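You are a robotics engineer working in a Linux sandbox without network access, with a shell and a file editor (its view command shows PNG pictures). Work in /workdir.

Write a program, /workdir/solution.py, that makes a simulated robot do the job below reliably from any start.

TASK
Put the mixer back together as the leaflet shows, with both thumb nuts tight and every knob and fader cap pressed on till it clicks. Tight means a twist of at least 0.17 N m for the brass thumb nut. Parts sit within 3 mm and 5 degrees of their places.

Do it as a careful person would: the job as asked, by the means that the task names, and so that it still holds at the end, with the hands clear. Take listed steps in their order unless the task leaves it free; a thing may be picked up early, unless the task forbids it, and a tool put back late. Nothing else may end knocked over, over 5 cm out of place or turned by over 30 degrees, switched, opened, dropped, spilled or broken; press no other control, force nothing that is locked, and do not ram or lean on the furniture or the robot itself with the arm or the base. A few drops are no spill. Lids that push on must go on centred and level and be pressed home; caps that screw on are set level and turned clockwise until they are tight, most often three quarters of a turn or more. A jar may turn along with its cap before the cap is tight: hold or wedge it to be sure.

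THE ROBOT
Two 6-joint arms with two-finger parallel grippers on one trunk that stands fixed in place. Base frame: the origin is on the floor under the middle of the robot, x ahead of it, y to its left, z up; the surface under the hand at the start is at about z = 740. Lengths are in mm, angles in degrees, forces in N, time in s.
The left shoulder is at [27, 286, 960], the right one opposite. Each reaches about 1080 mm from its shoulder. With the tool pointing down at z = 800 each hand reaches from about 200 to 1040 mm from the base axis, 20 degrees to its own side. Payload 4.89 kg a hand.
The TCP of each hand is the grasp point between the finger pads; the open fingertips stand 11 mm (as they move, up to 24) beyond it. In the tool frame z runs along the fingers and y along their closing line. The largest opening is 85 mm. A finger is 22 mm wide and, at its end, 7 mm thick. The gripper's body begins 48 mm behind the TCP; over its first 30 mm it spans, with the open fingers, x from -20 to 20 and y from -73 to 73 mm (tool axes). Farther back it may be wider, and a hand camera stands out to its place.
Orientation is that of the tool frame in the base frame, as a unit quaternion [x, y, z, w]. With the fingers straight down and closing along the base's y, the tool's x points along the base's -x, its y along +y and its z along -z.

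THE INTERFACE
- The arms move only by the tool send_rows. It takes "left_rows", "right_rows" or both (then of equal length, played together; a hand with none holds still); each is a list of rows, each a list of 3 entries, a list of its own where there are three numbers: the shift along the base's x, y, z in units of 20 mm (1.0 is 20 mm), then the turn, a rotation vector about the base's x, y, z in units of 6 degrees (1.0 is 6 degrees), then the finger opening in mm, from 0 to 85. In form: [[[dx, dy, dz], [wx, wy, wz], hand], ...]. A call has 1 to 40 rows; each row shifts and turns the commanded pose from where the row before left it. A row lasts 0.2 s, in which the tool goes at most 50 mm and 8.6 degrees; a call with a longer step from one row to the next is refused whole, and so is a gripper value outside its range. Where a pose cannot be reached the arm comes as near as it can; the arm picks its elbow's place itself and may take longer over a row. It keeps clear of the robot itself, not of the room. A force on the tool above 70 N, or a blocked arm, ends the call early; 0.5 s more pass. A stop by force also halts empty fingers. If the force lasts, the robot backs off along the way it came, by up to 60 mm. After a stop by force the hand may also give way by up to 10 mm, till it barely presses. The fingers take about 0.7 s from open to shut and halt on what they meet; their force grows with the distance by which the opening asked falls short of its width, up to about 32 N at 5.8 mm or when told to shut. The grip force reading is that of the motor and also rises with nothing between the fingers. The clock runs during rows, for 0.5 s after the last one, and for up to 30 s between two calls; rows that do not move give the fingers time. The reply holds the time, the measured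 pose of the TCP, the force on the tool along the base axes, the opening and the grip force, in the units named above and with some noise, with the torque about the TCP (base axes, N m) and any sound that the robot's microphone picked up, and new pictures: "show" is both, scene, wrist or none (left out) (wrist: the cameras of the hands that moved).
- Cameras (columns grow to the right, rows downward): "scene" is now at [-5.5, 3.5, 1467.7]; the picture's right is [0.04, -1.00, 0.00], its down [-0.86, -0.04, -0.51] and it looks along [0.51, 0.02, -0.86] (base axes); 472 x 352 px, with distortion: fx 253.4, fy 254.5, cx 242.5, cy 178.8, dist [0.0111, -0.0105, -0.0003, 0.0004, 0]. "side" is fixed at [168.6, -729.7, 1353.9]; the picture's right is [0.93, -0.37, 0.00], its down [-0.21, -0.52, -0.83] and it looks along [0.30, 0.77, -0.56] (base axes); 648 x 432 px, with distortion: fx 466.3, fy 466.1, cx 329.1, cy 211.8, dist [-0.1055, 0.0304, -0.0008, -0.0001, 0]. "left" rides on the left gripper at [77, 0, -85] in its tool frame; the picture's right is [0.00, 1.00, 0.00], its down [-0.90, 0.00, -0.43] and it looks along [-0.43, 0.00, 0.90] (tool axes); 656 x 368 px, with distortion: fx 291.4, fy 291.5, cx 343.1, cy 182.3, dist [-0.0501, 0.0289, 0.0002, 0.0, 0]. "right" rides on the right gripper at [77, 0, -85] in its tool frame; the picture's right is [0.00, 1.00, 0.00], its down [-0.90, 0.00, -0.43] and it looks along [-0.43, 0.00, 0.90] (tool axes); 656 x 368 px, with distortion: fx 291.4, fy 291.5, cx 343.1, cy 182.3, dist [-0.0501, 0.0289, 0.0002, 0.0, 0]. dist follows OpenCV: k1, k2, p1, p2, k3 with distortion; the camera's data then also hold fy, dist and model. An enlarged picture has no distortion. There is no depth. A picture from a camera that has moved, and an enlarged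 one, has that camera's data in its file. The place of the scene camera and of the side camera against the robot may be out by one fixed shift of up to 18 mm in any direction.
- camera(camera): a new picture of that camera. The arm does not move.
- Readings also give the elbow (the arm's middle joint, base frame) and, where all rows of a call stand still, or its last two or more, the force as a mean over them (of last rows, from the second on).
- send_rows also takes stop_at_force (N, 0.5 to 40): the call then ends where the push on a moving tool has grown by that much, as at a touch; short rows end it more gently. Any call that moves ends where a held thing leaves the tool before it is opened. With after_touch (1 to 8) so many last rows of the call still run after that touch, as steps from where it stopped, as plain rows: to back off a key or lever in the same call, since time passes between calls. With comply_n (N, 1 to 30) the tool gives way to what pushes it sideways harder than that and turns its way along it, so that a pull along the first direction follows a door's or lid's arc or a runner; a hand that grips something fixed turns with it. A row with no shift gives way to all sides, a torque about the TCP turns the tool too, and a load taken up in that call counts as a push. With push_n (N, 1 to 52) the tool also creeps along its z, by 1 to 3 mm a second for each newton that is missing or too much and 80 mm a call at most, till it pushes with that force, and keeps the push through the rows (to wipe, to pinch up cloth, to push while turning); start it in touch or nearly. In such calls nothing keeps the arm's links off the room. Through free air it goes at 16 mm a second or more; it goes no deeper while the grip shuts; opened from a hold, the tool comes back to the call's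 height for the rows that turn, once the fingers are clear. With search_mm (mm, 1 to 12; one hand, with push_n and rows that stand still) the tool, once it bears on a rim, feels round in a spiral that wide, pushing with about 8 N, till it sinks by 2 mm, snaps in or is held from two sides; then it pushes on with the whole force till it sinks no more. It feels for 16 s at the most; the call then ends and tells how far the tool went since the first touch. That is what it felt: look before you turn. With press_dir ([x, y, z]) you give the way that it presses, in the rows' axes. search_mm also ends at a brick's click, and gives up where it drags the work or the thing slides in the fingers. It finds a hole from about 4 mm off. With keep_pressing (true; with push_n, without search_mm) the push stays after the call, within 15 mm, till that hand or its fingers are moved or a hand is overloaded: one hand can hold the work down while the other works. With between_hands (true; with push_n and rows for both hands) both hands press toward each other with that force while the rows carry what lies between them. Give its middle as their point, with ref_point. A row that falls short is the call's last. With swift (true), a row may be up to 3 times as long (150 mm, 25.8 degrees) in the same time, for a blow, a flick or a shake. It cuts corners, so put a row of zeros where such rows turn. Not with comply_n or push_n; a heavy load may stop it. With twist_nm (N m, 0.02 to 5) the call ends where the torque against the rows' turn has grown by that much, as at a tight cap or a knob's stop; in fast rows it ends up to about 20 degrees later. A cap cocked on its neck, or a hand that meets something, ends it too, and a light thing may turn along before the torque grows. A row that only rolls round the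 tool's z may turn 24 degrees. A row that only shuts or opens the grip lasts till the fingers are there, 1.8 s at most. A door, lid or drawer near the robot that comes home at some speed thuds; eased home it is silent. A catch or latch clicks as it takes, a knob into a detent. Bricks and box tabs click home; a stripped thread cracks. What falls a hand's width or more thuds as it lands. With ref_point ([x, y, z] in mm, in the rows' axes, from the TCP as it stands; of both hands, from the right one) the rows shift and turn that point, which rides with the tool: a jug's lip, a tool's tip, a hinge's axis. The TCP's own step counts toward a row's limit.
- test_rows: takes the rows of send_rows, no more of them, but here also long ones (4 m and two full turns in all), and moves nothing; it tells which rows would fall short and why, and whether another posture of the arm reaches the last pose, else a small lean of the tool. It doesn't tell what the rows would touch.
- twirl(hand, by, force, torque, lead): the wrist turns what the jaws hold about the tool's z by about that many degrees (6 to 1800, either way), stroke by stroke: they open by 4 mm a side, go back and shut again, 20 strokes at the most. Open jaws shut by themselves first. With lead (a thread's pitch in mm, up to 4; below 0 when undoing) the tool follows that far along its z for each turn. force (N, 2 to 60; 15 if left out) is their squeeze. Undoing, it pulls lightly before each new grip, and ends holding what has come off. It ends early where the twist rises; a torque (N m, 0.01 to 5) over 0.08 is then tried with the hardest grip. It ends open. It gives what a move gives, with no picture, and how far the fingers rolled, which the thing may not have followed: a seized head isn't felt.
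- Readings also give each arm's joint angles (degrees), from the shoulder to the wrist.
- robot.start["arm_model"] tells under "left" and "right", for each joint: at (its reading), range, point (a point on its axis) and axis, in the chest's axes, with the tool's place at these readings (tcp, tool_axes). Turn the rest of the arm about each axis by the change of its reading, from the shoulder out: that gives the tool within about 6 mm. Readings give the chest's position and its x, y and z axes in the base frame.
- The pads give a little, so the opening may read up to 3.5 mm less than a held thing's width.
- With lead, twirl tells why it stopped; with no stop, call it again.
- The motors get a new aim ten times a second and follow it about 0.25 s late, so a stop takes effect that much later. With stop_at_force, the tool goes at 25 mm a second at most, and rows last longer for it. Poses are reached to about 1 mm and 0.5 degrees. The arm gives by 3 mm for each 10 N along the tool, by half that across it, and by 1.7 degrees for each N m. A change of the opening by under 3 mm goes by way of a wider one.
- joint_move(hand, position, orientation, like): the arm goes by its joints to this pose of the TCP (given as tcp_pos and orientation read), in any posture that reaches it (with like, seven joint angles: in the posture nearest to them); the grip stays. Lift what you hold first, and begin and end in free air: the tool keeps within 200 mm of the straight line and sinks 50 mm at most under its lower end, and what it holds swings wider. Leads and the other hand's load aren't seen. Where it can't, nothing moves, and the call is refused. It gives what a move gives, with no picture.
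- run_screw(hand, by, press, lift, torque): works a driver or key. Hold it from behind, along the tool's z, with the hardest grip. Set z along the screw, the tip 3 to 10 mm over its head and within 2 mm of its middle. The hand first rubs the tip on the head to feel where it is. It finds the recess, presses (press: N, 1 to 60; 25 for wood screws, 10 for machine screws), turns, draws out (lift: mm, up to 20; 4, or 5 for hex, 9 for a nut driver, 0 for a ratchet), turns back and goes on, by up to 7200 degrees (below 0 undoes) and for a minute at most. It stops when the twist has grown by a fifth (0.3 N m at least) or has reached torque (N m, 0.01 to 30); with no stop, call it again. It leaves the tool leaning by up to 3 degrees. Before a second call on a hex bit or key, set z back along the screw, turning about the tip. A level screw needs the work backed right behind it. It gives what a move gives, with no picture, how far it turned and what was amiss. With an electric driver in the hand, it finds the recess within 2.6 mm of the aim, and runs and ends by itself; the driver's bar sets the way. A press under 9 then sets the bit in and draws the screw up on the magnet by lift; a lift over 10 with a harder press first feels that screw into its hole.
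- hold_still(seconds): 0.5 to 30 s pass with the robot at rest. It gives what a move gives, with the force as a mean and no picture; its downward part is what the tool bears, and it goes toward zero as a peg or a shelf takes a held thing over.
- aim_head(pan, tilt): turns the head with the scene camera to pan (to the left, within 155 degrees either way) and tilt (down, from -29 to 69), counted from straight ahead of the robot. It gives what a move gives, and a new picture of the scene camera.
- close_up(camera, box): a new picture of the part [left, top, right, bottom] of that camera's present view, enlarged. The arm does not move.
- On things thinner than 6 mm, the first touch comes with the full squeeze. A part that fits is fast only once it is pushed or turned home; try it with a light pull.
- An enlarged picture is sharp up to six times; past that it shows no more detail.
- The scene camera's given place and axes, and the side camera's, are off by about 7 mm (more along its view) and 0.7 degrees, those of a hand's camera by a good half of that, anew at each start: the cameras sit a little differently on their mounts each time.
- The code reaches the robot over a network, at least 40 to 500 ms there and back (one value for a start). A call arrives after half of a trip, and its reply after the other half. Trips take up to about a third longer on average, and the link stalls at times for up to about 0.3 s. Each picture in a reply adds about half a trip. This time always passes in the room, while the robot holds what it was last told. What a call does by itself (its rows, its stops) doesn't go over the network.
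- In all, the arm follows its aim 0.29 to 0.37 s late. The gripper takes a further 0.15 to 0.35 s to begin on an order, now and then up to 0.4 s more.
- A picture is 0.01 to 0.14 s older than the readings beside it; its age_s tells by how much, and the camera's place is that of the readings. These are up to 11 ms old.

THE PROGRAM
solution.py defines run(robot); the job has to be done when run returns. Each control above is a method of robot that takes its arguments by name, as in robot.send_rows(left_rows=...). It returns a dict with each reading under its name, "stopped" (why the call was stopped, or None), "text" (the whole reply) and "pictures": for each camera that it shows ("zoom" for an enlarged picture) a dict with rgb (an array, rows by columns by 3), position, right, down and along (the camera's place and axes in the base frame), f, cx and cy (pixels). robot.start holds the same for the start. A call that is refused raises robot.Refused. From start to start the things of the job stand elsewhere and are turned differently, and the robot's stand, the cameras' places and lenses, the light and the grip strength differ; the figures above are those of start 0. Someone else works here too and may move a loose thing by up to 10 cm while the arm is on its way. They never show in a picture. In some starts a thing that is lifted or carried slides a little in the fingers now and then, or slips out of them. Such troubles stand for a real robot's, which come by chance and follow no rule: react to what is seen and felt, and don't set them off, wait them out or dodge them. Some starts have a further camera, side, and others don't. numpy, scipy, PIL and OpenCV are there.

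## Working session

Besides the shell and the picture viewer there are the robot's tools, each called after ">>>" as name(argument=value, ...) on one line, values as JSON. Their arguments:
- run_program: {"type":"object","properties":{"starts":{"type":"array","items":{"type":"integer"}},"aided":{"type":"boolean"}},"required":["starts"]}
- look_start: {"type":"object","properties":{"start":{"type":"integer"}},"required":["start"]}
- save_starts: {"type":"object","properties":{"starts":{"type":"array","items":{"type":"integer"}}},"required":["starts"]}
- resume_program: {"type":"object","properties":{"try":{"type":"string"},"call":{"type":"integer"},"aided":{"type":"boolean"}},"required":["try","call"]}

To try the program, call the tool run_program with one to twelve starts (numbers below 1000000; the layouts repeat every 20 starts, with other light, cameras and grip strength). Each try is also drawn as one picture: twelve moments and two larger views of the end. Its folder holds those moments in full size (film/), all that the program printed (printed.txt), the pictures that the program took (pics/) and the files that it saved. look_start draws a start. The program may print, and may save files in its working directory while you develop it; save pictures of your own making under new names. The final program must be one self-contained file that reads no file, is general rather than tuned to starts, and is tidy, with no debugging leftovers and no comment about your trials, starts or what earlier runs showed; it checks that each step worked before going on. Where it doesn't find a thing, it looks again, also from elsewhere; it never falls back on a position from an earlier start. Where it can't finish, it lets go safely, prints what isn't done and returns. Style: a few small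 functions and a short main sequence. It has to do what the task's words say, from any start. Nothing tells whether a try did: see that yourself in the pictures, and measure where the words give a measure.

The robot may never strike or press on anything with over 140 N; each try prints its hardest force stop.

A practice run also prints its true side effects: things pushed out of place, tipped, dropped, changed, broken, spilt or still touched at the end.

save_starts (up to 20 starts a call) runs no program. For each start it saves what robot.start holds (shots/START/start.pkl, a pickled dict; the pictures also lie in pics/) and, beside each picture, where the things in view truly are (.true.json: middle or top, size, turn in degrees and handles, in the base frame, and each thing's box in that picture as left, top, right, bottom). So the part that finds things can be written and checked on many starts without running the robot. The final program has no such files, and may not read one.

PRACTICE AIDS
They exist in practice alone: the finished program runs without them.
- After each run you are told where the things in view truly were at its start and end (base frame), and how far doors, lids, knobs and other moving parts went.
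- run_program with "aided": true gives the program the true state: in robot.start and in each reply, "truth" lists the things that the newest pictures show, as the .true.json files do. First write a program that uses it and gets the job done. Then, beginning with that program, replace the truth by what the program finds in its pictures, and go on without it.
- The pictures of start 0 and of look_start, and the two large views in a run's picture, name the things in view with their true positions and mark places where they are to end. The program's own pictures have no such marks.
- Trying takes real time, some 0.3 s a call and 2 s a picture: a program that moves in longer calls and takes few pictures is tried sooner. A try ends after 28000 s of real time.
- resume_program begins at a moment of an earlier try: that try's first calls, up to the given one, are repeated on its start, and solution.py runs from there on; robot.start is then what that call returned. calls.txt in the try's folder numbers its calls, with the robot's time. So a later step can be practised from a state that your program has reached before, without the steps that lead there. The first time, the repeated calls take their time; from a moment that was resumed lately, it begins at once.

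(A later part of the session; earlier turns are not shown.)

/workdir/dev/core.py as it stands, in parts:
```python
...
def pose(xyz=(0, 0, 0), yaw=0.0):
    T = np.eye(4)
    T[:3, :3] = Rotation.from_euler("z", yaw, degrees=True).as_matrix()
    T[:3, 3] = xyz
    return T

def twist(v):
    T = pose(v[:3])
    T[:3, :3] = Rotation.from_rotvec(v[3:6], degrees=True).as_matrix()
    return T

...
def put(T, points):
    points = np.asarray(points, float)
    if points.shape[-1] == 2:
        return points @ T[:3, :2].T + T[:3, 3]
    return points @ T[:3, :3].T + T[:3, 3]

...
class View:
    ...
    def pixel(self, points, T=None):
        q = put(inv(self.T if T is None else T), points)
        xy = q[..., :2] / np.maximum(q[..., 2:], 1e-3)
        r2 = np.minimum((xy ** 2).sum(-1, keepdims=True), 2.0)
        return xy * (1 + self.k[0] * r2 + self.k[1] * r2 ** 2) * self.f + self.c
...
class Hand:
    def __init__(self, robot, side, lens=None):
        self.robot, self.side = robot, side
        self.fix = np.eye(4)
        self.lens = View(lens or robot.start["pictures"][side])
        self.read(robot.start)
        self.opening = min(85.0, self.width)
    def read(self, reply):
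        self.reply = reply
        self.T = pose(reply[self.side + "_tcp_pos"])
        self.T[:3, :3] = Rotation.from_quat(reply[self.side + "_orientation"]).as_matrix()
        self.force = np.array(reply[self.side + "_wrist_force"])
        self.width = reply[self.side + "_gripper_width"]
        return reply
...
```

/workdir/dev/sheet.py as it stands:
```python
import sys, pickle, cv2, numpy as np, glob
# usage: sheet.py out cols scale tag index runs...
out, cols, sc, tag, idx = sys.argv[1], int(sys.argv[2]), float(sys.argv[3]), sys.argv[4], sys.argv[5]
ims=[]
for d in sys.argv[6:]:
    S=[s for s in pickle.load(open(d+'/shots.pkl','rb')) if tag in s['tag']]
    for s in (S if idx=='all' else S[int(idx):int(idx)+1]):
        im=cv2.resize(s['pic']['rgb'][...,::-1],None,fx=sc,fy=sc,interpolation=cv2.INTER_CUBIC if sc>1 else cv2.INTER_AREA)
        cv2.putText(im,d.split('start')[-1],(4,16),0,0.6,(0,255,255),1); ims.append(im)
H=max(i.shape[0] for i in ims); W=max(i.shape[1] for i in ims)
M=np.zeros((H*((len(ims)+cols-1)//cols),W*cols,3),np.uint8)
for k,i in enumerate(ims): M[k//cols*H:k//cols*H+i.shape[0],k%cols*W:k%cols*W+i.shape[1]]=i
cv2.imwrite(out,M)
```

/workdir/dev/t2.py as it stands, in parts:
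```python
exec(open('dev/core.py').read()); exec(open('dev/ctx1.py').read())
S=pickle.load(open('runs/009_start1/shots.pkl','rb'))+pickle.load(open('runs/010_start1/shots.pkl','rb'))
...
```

View /workdir/pics/a.png

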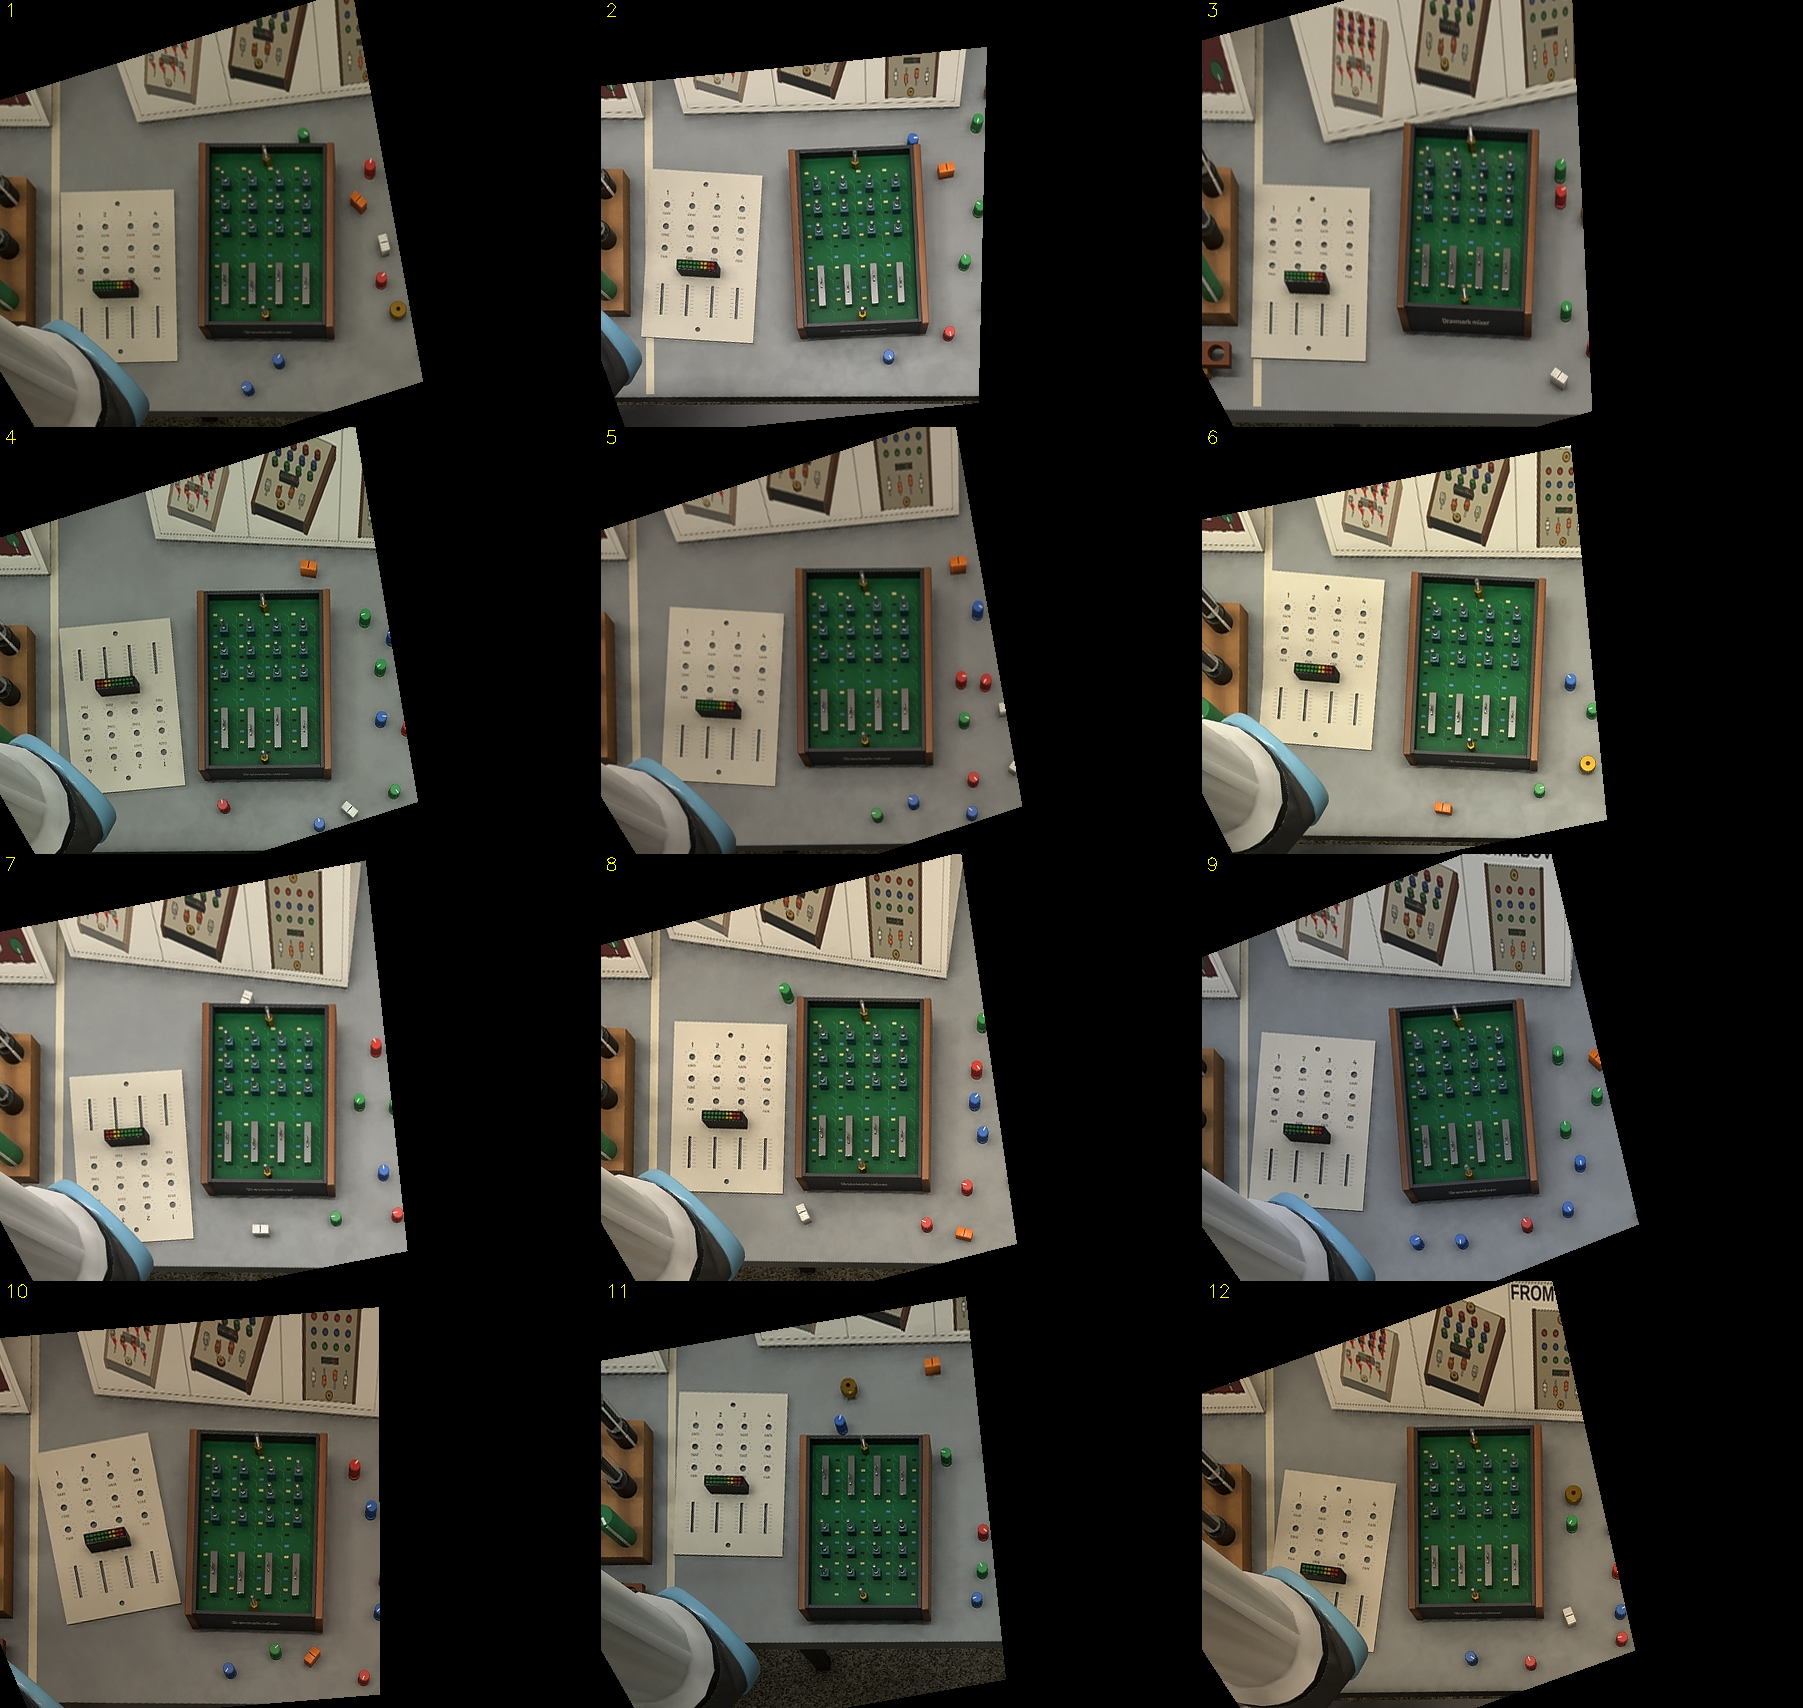

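```bash
cd /workdir; python3 dev/sheet.py pics/a.png 3 1.3 leaflet 0 runs/006_start2 runs/006_start10 runs/006_start3; ls runs/006_start2/film | head -20; ls shots/*/pics/000_side.png
```

```text
00_0s.png
01_5s.png
02_5s.png
03_5s.png
04_12s.png
05_18s.png
06_25s.png
07_32s.png
08_39s.png
09_39s.png
10_45s.png
11_45s.png
shots/0/pics/000_side.png
shots/1/pics/000_side.png
shots/10/pics/000_side.png
shots/11/pics/000_side.png
shots/12/pics/000_side.png
shots/13/pics/000_side.png
shots/14/pics/000_side.png
shots/15/pics/000_side.png
shots/16/pics/000_side.png
shots/17/pics/000_side.png
shots/18/pics/000_side.png
shots/19/pics/000_side.png
shots/2/pics/000_side.png
shots/3/pics/000_side.png
shots/4/pics/000_side.png
shots/5/pics/000_side.png
shots/6/pics/000_side.png
shots/7/pics/000_side.png
shots/8/pics/000_side.png
shots/9/pics/000_side.png
```

View /workdir/pics/a.png

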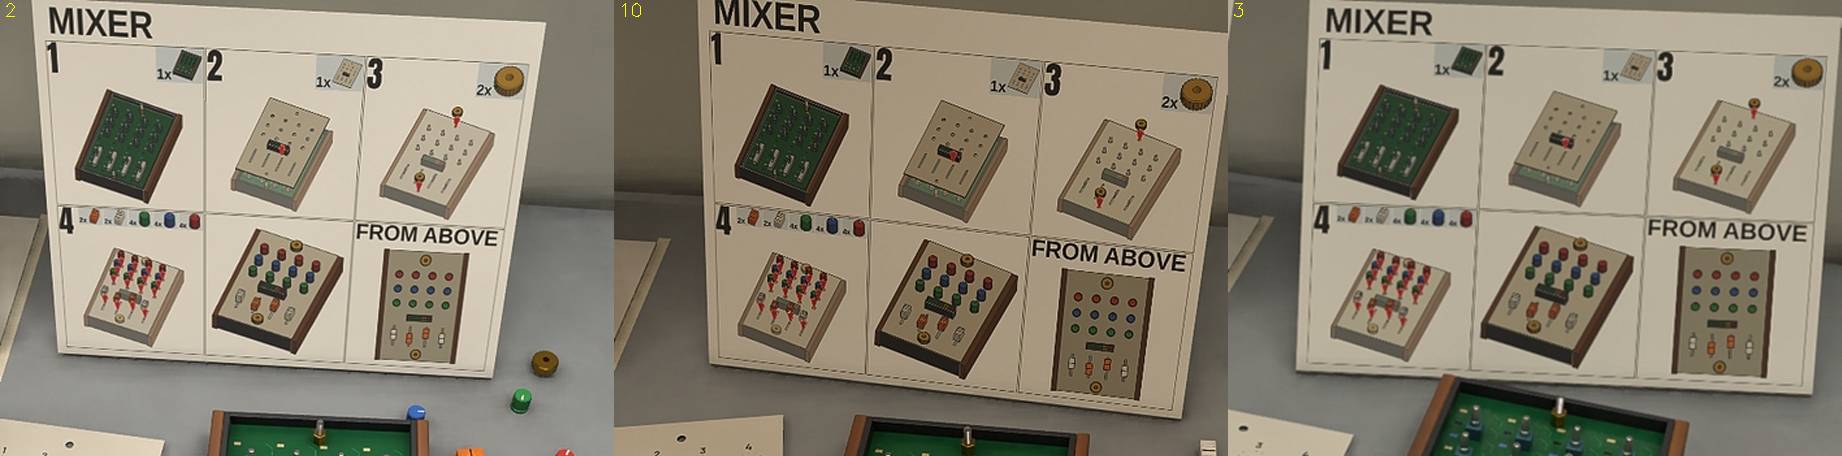

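View /workdir/shots/0/pics/000_side.png

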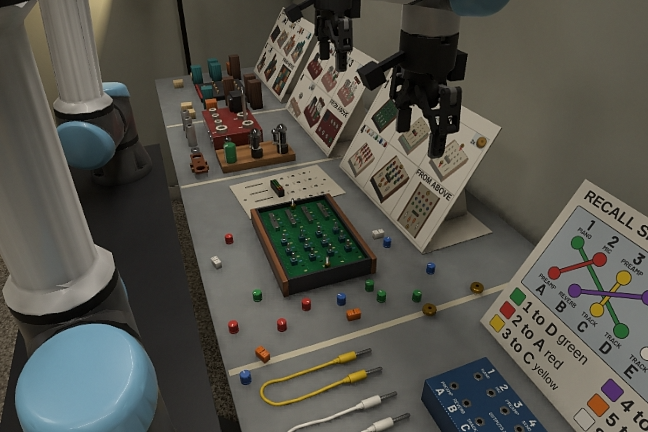

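```bash
cd /workdir; cat > dev/t3.py <<'E'
exec(open('dev/core.py').read())
S=pickle.load(open('runs/006_start2/shots.pkl','rb'))
v=View([x for x in S if x['tag']=='leaflet'][0]['pic'])
uv=np.array([(58,353),(492,377),(545,22)])/1.3
def m(x):
    T=pose([x[0],x[1],742],x[2])@twist([0,0,0,0,x[3],0]); return put(T,[(0,x[4]/2,0),(0,-x[4]/2,0),(0,-x[4]/2,x[5])])
r=least_squares(lambda x:(v.pixel(m(x))-uv).ravel(),[600,0,0,20,400,280]); print(r.x,m(r.x))
v=View(pickle.load(open('shots/0/start.pkl','rb'))['pictures']['side'])
uv=np.array([(340,165),(424,252),(501,128)])
r=least_squares(lambda x:(v.pixel(m(x))-uv).ravel(),[600,0,0,20,400,280]); print(r.x,m(r.x))
E
python3 dev/t3.py; python3 dev/sheet.py pics/a.png 3 1 mixer all runs/006_start2 runs/006_start10; python3 dev/sheet.py pics/b.png 4 0.75 brass all runs/006_start{1,2,4,5,6,7,8,9}
```

```text
[624.48  83.54   1.68  28.88 413.64 294.75] [[ 618.43  290.27  742.  ]
 [ 630.54 -123.19  742.  ]
 [ 772.85 -119.02 1000.09]]
[617.47 102.08   2.54  28.96 411.8  290.71] [[ 608.34  307.78  742.  ]
 [ 626.6  -103.62  742.  ]
 [ 767.25  -97.37  996.35]]
```

View /workdir/pics/a.png

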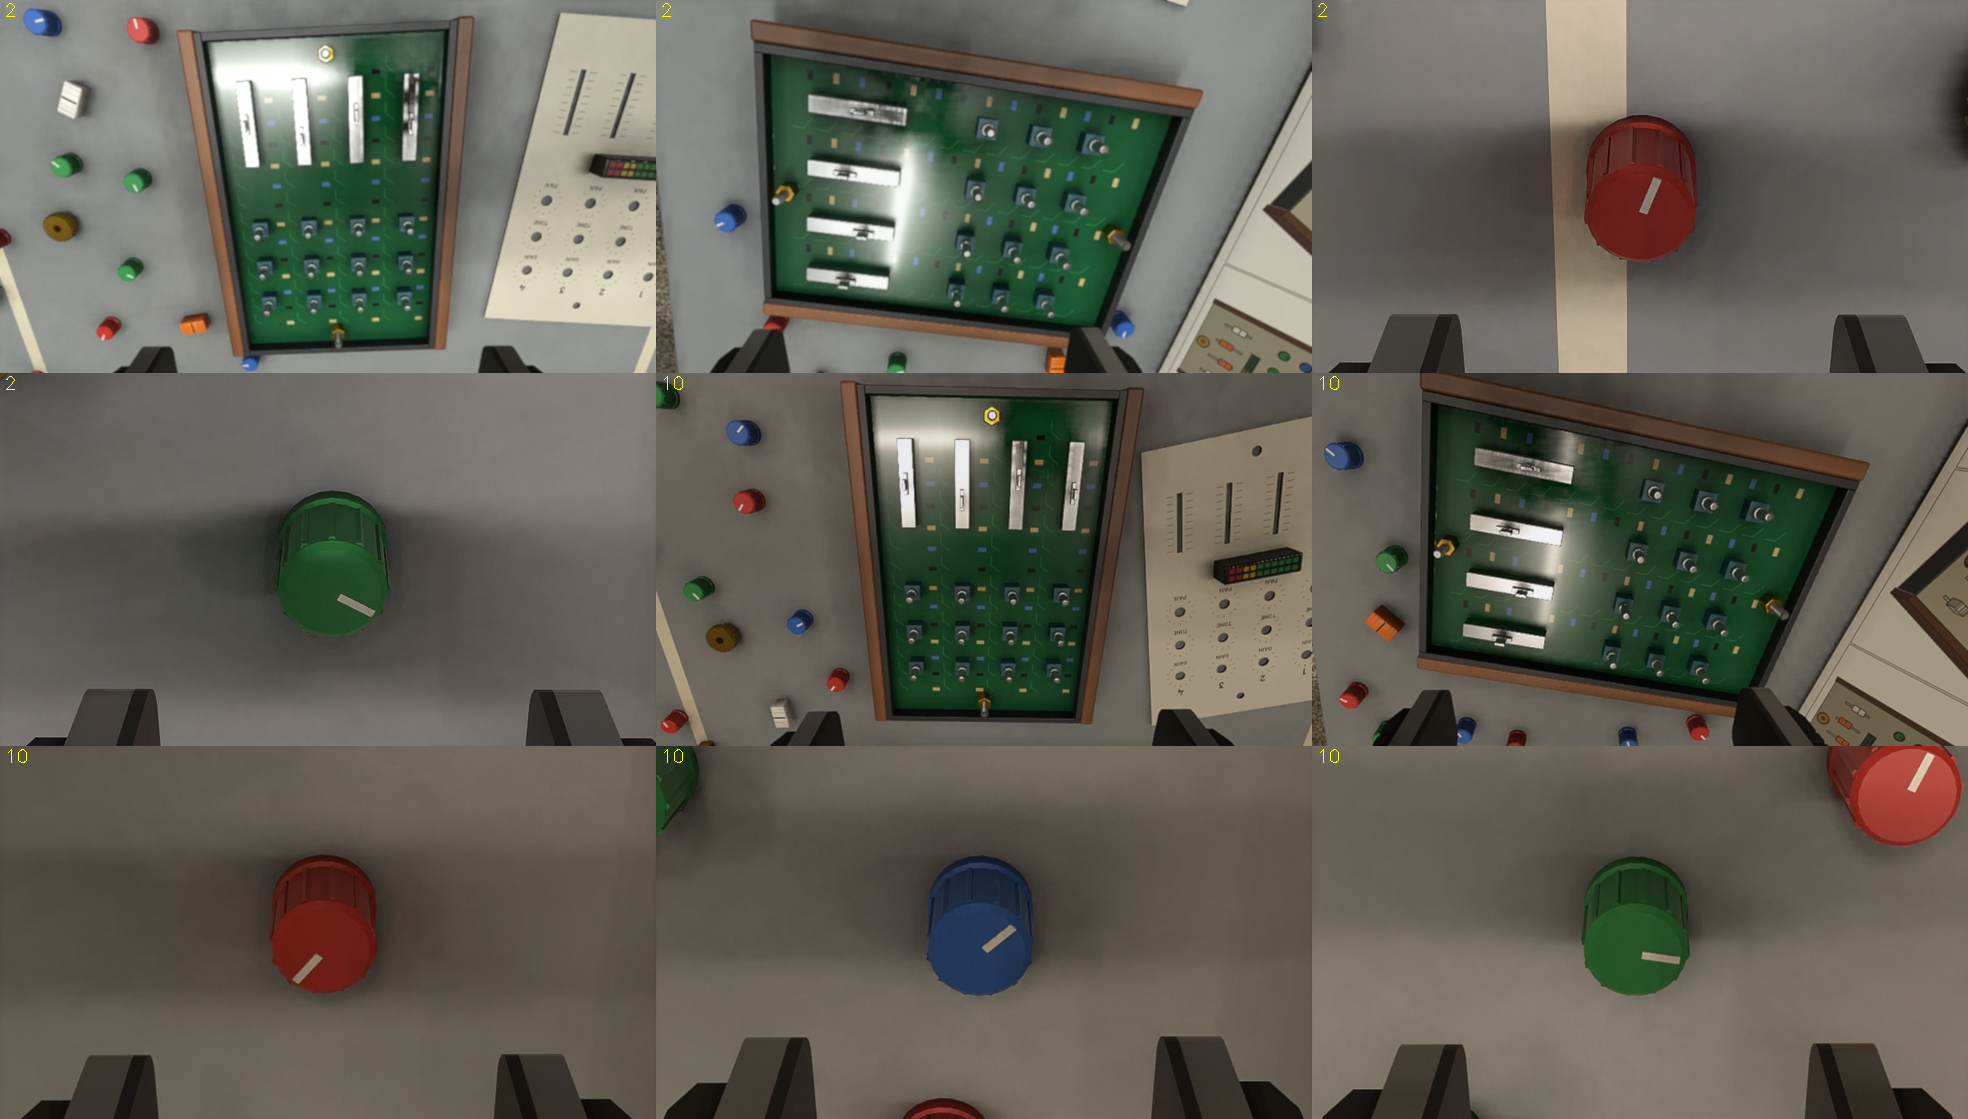

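View /workdir/pics/b.png

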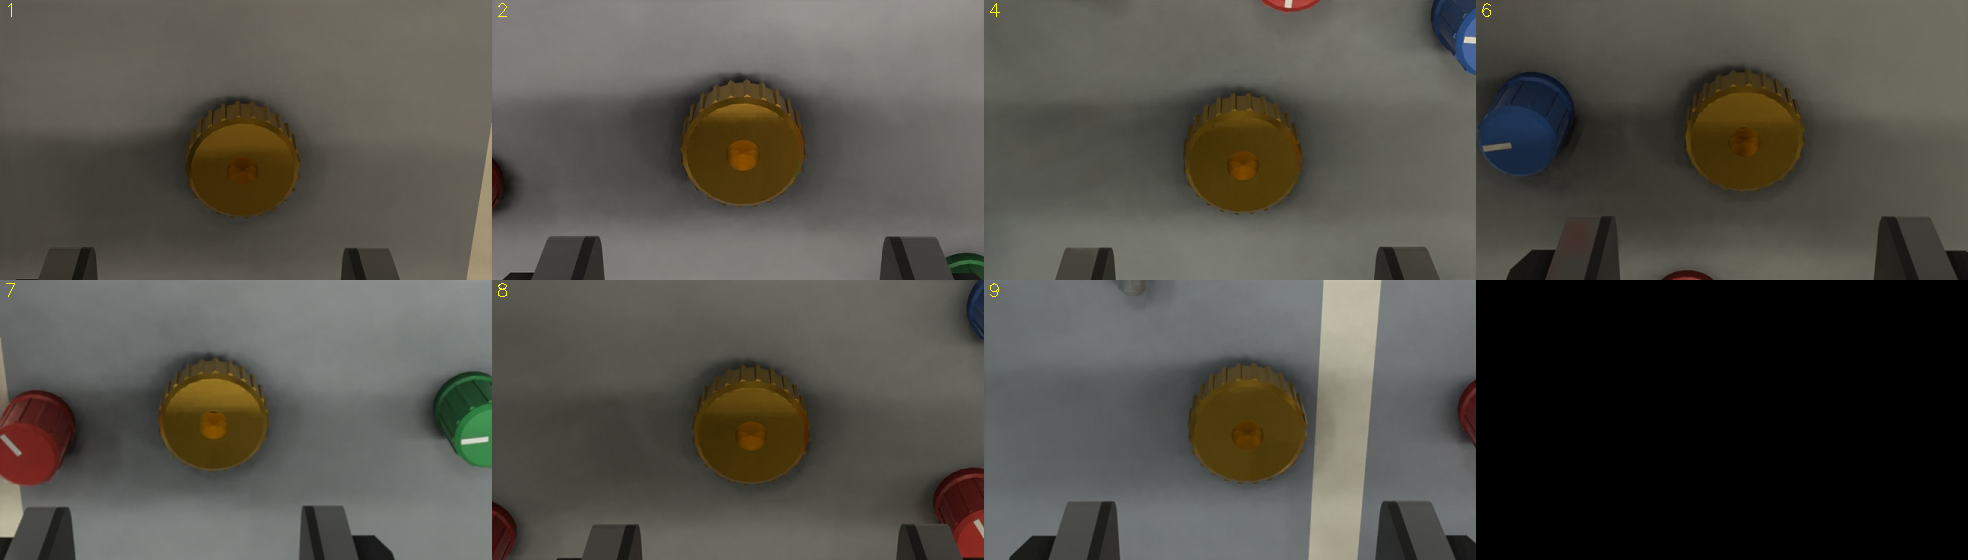

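```bash
cd /workdir; cat runs/010_start1/printed.txt | cut -c1-260 | head -60; cat runs/007_start1/printed.txt | cut -c1-220 | tail -22; python3 - <<'E'
exec(open('dev/core.py').read())
S=pickle.load(open('runs/010_start1/shots.pkl','rb'))+pickle.load(open('runs/009_start1/shots.pkl','rb'))
print([s['tag'] for s in S])
E
python3 dev/sheet.py pics/a.png 4 0.7 held all runs/010_start1 runs/009_start1;  python3 dev/sheet.py pics/b.png 4 0.7 lever all runs/010_start1; python3 dev/sheet.py pics/c.png 4 0.7 'shape white' all runs/009_start1;  python3 dev/sheet.py pics/d.png 4 0.7 'shape orange' all runs/009_start1; python3 -c "
import cv2,numpy as np
cv2.imwrite('pics/a.png',np.vstack([cv2.imread(f'pics/{k}.png') for k in 'abcd']))"
```

```text
outline [ 0.84 -0.08] rms mm 0.11 mean 0.0
part [429.84  -4.08 741.4 ][   0.     0.  -134.7]
settle 2 0.8
low r t 364.0 [430.6  -4.3 768.5] [ -0.06   0.1  -60.  ] F [ 0.1 -0.2 -0.6] T [-0.01, 0.03, 0.0] w 40.3 0.0  
shut r t 365.4 [430.6  -4.3 768.4] [ -0.06   0.1  -60.  ] F [ 0.1 -0.2 -0.5] T [0.02, 0.05, 0.02] w 17.7 28.7  
G0 [ 0.53 -0.52 27.  ][-179.89   -0.03 -105.3 ]
up r t 366.6 [430.7  -4.  788.2] [ -0.06   0.1  -60.  ] F [-0.1  0.2 -0.4] T [0.0, 0.0, 0.02] w 17.7 28.7  
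outline [ 0.56 -0.25] rms mm 0.42 mean -0.08
G [ 0.62 -1.13 27.  ][-179.89   -0.02 -108.98]
settle 3 1.47
over r t 372.9 [548.2 103.7 831.7] [ -0.09  -0.13 -19.34] F [-0.5 -0.3  0.5] T [0.04, 0.01, -0.04] w 17.7 29.1  
touch r t 374.7 [548.2 102.6 826.7] [  0.15  -0.21 -19.34] F [2.5 0.3 1.9] T [0.04, -0.04, 0.01] w 17.7 29.0 stopped in row 5 (right hand): the force on the tool changed by as much as was asked; the commanded pose now l 
part [ 0.77 -1.28 11.31][ 0.36  0.1  -0.28]
press r t 376.1 [548.2 102.2 826.7] [  0.26  -0.19 -19.34] F [3.6 2.1 3.3] T [0.07, -0.13, 0.03] w 17.7 29.0  
   part [ 1.12 -1.27 11.31][ 0.38  0.21 -0.28] 
press r t 377.5 [548.6 102.4 826. ] [  0.26  -0.19 -19.34] F [1.9 2.8 6.2] T [0.13, -0.07, 0.01] w 17.7 28.6  
   part [ 0.92 -0.87 10.61][ 0.38  0.21 -0.28] 
press r t 378.8 [549.  102.8 823. ] [  0.26  -0.19 -19.34] F [4.7 5.4 0.9] T [0.14, -0.1, 0.01] w 17.7 29.3  
   part [ 0.52 -0.47  7.61][ 0.38  0.21 -0.28] 
press r t 380.2 [549.1 102.6 821.4] [  0.49  -0.15 -19.34] F [6.1 5.9 3.4] T [0.15, -0.13, 0.0] w 17.7 28.9  
   part [ 0.61 -0.35  6.01][ 0.41  0.44 -0.28] 
press r t 381.6 [549.2 102.8 820.1] [  0.25  -0.07 -19.34] F [4.1 4.7 1.1] T [0.09, -0.09, -0.02] w 17.7 28.6  
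   part [ 0.51 -0.32  4.71][ 0.26  0.23 -0.28] 
press r t 382.9 [549.1 102.6 817.7] [  0.25  -0.07 -19.34] F [2.8 4.6 0.4] T [0.08, -0.09, 0.05] w 17.7 28.7  
   part [ 0.71 -0.42  2.31][ 0.26  0.23 -0.28] 
press r t 384.3 [549.5 103.2 816.5] [  0.25  -0.07 -19.34] F [4.5 6.4 2.7] T [0.09, -0.1, -0.01] w 17.7 29.2  {'heard': 'snap'}
   part [ 0.11 -0.02  1.11][ 0.26  0.23 -0.28]  heard: snap
press r t 385.7 [549.4 103.2 816.3] [  0.28  -0.3  -19.34] F [5.5 5.1 3.3] T [0.06, -0.1, 0.02] w 17.7 28.6  
   part [ 0.13 -0.02  0.91][ 0.49  0.19 -0.28] 
press r t 387.1 [549.4 103.3 816.3] [  0.3   -0.41 -19.34] F [5.1 5.  5.9] T [0.05, -0.09, 0.02] w 17.1 29.0  
   part [0.04 0.04 0.91][ 0.6   0.17 -0.28] 
open r t 390.0 [549.4 103.3 816.3] [  0.4   -0.28 -19.34] F [-0.7 -0.3  0. ] T [0.04, 0.01, 0.02] w 24.5 0.1  
outline [ 0.95 -0.  ] rms mm 0.09 mean -0.02
part [523.95 -61.   741.4 ][0.  0.  9.2]
settle 2 1.35
low r t 398.1 [522.8 -61.7 767.8] [ 0.03  0.11 30.27] F [-0.7  0.3  0.6] T [-0.01, 0.0, 0.0] w 40.3 0.1  
shut r t 399.7 [522.8 -61.7 767.9] [ 0.03  0.11 30.27] F [ 1.  -0.5  0.1] T [0.0, 0.01, 0.02] w 16.9 29.0  
G0 [-1.4   0.01 26.5 ][-179.99    0.11 -158.93]
up r t 400.9 [522.1 -60.6 787.7] [ 0.03  0.11 30.27] F [ 0.3 -0.1  0.1] T [0.0, 0.02, -0.02] w 16.9 29.3  
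outline [-0.47 -0.08] rms mm 0.97 mean -0.65
G [-0.93  0.1  26.5 ][-179.98    0.11 -154.71]
settle 2 0.3
over r t 407.4 [549.4 141.3 830.5] [ -0.18   0.29 -64.84] F [0.7 0.7 0. ] T [0.0, -0.03, 0.0] w 16.9 28.7  
touch r t 408.8 [549.8 140.1 828. ] [ -0.18   0.29 -64.84] F [0.5 0.4 0.5] T [-0.04, -0.02, -0.04] w 16.9 28.4 stopped in row 3 (right hand): the force on the tool changed by as much as was asked; the commanded pose now l 
part [ 1.16  1.47 13.12][-0.27  0.07 -0.05]
press r t 410.1 [549.2 141.6 827.1] [ -0.09   0.35 -64.84] F [0.2 1.6 1.3] T [0.06, 0.0, -0.01] w 16.9 29.0  
   part [-0.39  0.9  12.22][-0.21  0.17 -0.05] 
press r t 411.5 [549.  142.9 824.4] [ -0.09   0.35 -64.68] F [-0.7  4.   0.6] T [0.09, 0.03, 0.02] w 16.9 29.1  
   part [-1.69  0.7   9.52][-0.21  0.17  0.11] 
press r t 412.9 [548.7 142.7 824. ] [ -0.09   0.35 -64.68] F [-1.6  7.   0.6] T [0.15, 0.03, -0.01] w 16.9 28.6  
   part [-1.49  0.4   9.12][-0.21  0.17  0.11] 
press r t 414.2 [548.8 142.8 822.1] [ -0.09   0.35 -64.68] F [-0.9  4.5  1.4] T [0.09, 0.04, -0.02] w 16.9 28.5  
   part [-1.59  0.5   7.22][-0.21  0.17  0.11] 
press r t 415.6 [548.7 143.1 820.8] [ -0.22   0.13 -64.68] F [0.7 1.1 1. ] T [0.01, 0.0, 0.02] w 16.9 29.0  
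   part [-1.77  0.39  5.92][-0.23 -0.09  0.11] 
press r t 417.0 [548.7 143.  820.2] [ -0.12   0.19 -64.68] F [0.  2.7 0.5] T [0.1, 0.02, 0.01] w 16.9 27.8  
   part [-1.71  0.42  5.32][-0.17  0.01  0.11] 
press r t 418.4 [549.  142.9 818.5] [ -0.12   0.19 -64.68] F [-0.6  2.   0.9] T [0.08, -0.04, 0.01] w 16.9 28.5  
   part [-1.61  0.72  3.62][-0.17  0.01  0.11] 
press r t 419.7 [548.7 142.9 817.1] [ -0.12   0.19 -64.68] F [-1.3  2.5  1.2] T [0.04, 0.02, 0.01] w 16.9 28.7  
shut l t 70.2 [416.  385.2 769.2] [ -0.16   0.16 -88.87] F [ 0.2 -0.3  0.1] T [-0.12, 0.08, 0.03] w 15.9 28.5  {"left joints allow a turn about the tool's z of": [70.0, -280.0]}
fit 11 inl 11 med 0.14 [ 0.31  1.42  0.09 -0.    0.14 -0.32]
P [439.63 385.92 742.92][ -0.     0.14 -88.94]
G [ 0.18 23.71 26.21][-179.84    0.02 -179.93]
up l t 72.3 [417.  385.6 799.1] [ -0.32   0.17 -88.87] F [ 0.7  0.7 -3.2] T [0.0, 0.07, 0.01] w 15.9 28.4  {"left joints allow a turn about the tool's z of": [70.0, -280.0]}
fit 11 inl 11 med 0.07 [-0.02  0.    0.43  0.12 -0.01 -0.01]
G [ 0.2  23.71 25.78][-179.72    0.03 -179.91]
up l t 74.7 [417.7 385.9 844.2] [ -0.32   0.17 -88.87] F [-0.4  0.3 -3.2] T [0.03, 0.06, -0.02] w 15.9 28.7  {"left joints allow a turn about the tool's z of": [70.0, -280.0]}
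over l t 78.3 [445.9 156.1 837.1] [ -0.16   0.   -89.68] F [ 0.8 -0.4 -4.3] T [-0.02, 0.09, -0.05] w 15.9 28.4  {"left joints allow a turn about the tool's z of": [100.0, -240.0]}
fit 11 inl 11 med 0.16 [-0.16  0.17 -0.07  0.05  0.06 -0.04]
G [ 0.36 23.88 25.85][-179.66   -0.03 -179.87]
settle 6 0.43
over l t 84.7 [449.4 158.5 831.8] [ -0.49  -0.   -90.16] F [ 0.2  0.9 -3.3] T [-0.01, 0.09, 0.01] w 15.9 28.9  {"left joints allow a turn about the tool's z of": [100.0, -240.0]}
down l t 85.8 [449.5 158.9 828.7] [ -0.4   -0.08 -90.32] F [ 0.5 -0.4 -3.9] T [0.04, 0.08, -0.01] w 15.9 28.3  {"left joints allow a turn about the tool's z of": [100.0, -240.0]}
down l t 87.0 [449.6 158.8 826.4] [ -0.4   -0.08 -90.32] F [-0.7 -0.3 -3.1] T [0.01, 0.07, 0.05] w 15.9 29.0  {"left joints allow a turn about the tool's z of": [100.0, -240.0]}
down l t 88.2 [448.9 158.5 823.1] [ -0.32  -0.   -90.32] F [ 2.7  0.4 -2.7] T [0.0, 0.02, 0.01] w 15.9 28.4  {"left joints allow a turn about the tool's z of": [100.0, -240.0]}
down l t 89.3 [449.3 157.8 818.2] [ -0.41   0.08 -90.16] F [-0.3  0.  -3.2] T [0.04, 0.05, 0.09] w 15.9 28.5  {"left joints allow a turn about the tool's z of": [100.0, -240.0]}
down l t 90.5 [450.1 158.1 814.7] [ -0.49  -0.   -90.16] F [ 0.4  0.5 -3.1] T [-0.02, 0.09, 0.0] w 15.9 28.4  {"left joints allow a turn about the tool's z of": [100.0, -240.0]}
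down l t 91.9 [450.3 157.9 813.2] [ -0.08   0.08 -90.16] F [ 0.2 -0.4 -2.6] T [-0.01, -0.02, -0.01] w 15.9 28.7 stopped in row 2 (left hand): the force on the tool changed by as much as was asked; the commanded pose now 
plate at [473.98 158.07 787.38][  0.2    0.05 -90.25]
open l t 93.8 [450.3 157.9 813.2] [ -0.08   0.08 -90.16] F [-0.3 -0.6  0.5] T [-0.02, -0.01, 0.03] w 40.2 0.1  {"left joints allow a turn about the tool's z of": [100.0, -240.0]}
away l t 95.2 [452.3 158.4 890.9] [ -0.16   0.32 -90.16] F [-0.5  0.1 -0.2] T [0.02, -0.01, 0.04] w 40.2 0.1  {"left joints allow a turn about the tool's z of": [100.0, -240.0]}
['shape red', 'shape red', 'shape red', 'shape red', 'red', 'held red', 'pressed', 'left', 'red', 'held red', 'pressed', 'left', 'lever', 'lever', 'lever', 'lever', 'lever', 'lever', 'lever', 'lever', 'shape brass', 'shape brass', 'shape brass', 'shape brass', 'shape red', 'shape red', 'shape red', 'shape red', 'shape orange', 'shape orange', 'shape orange', 'shape orange', 'shape white', 'shape white', 'shape white', 'shape white', 'brass', 'held brass', 'touch', 'twirl', 'twirl', 'twirl']
```

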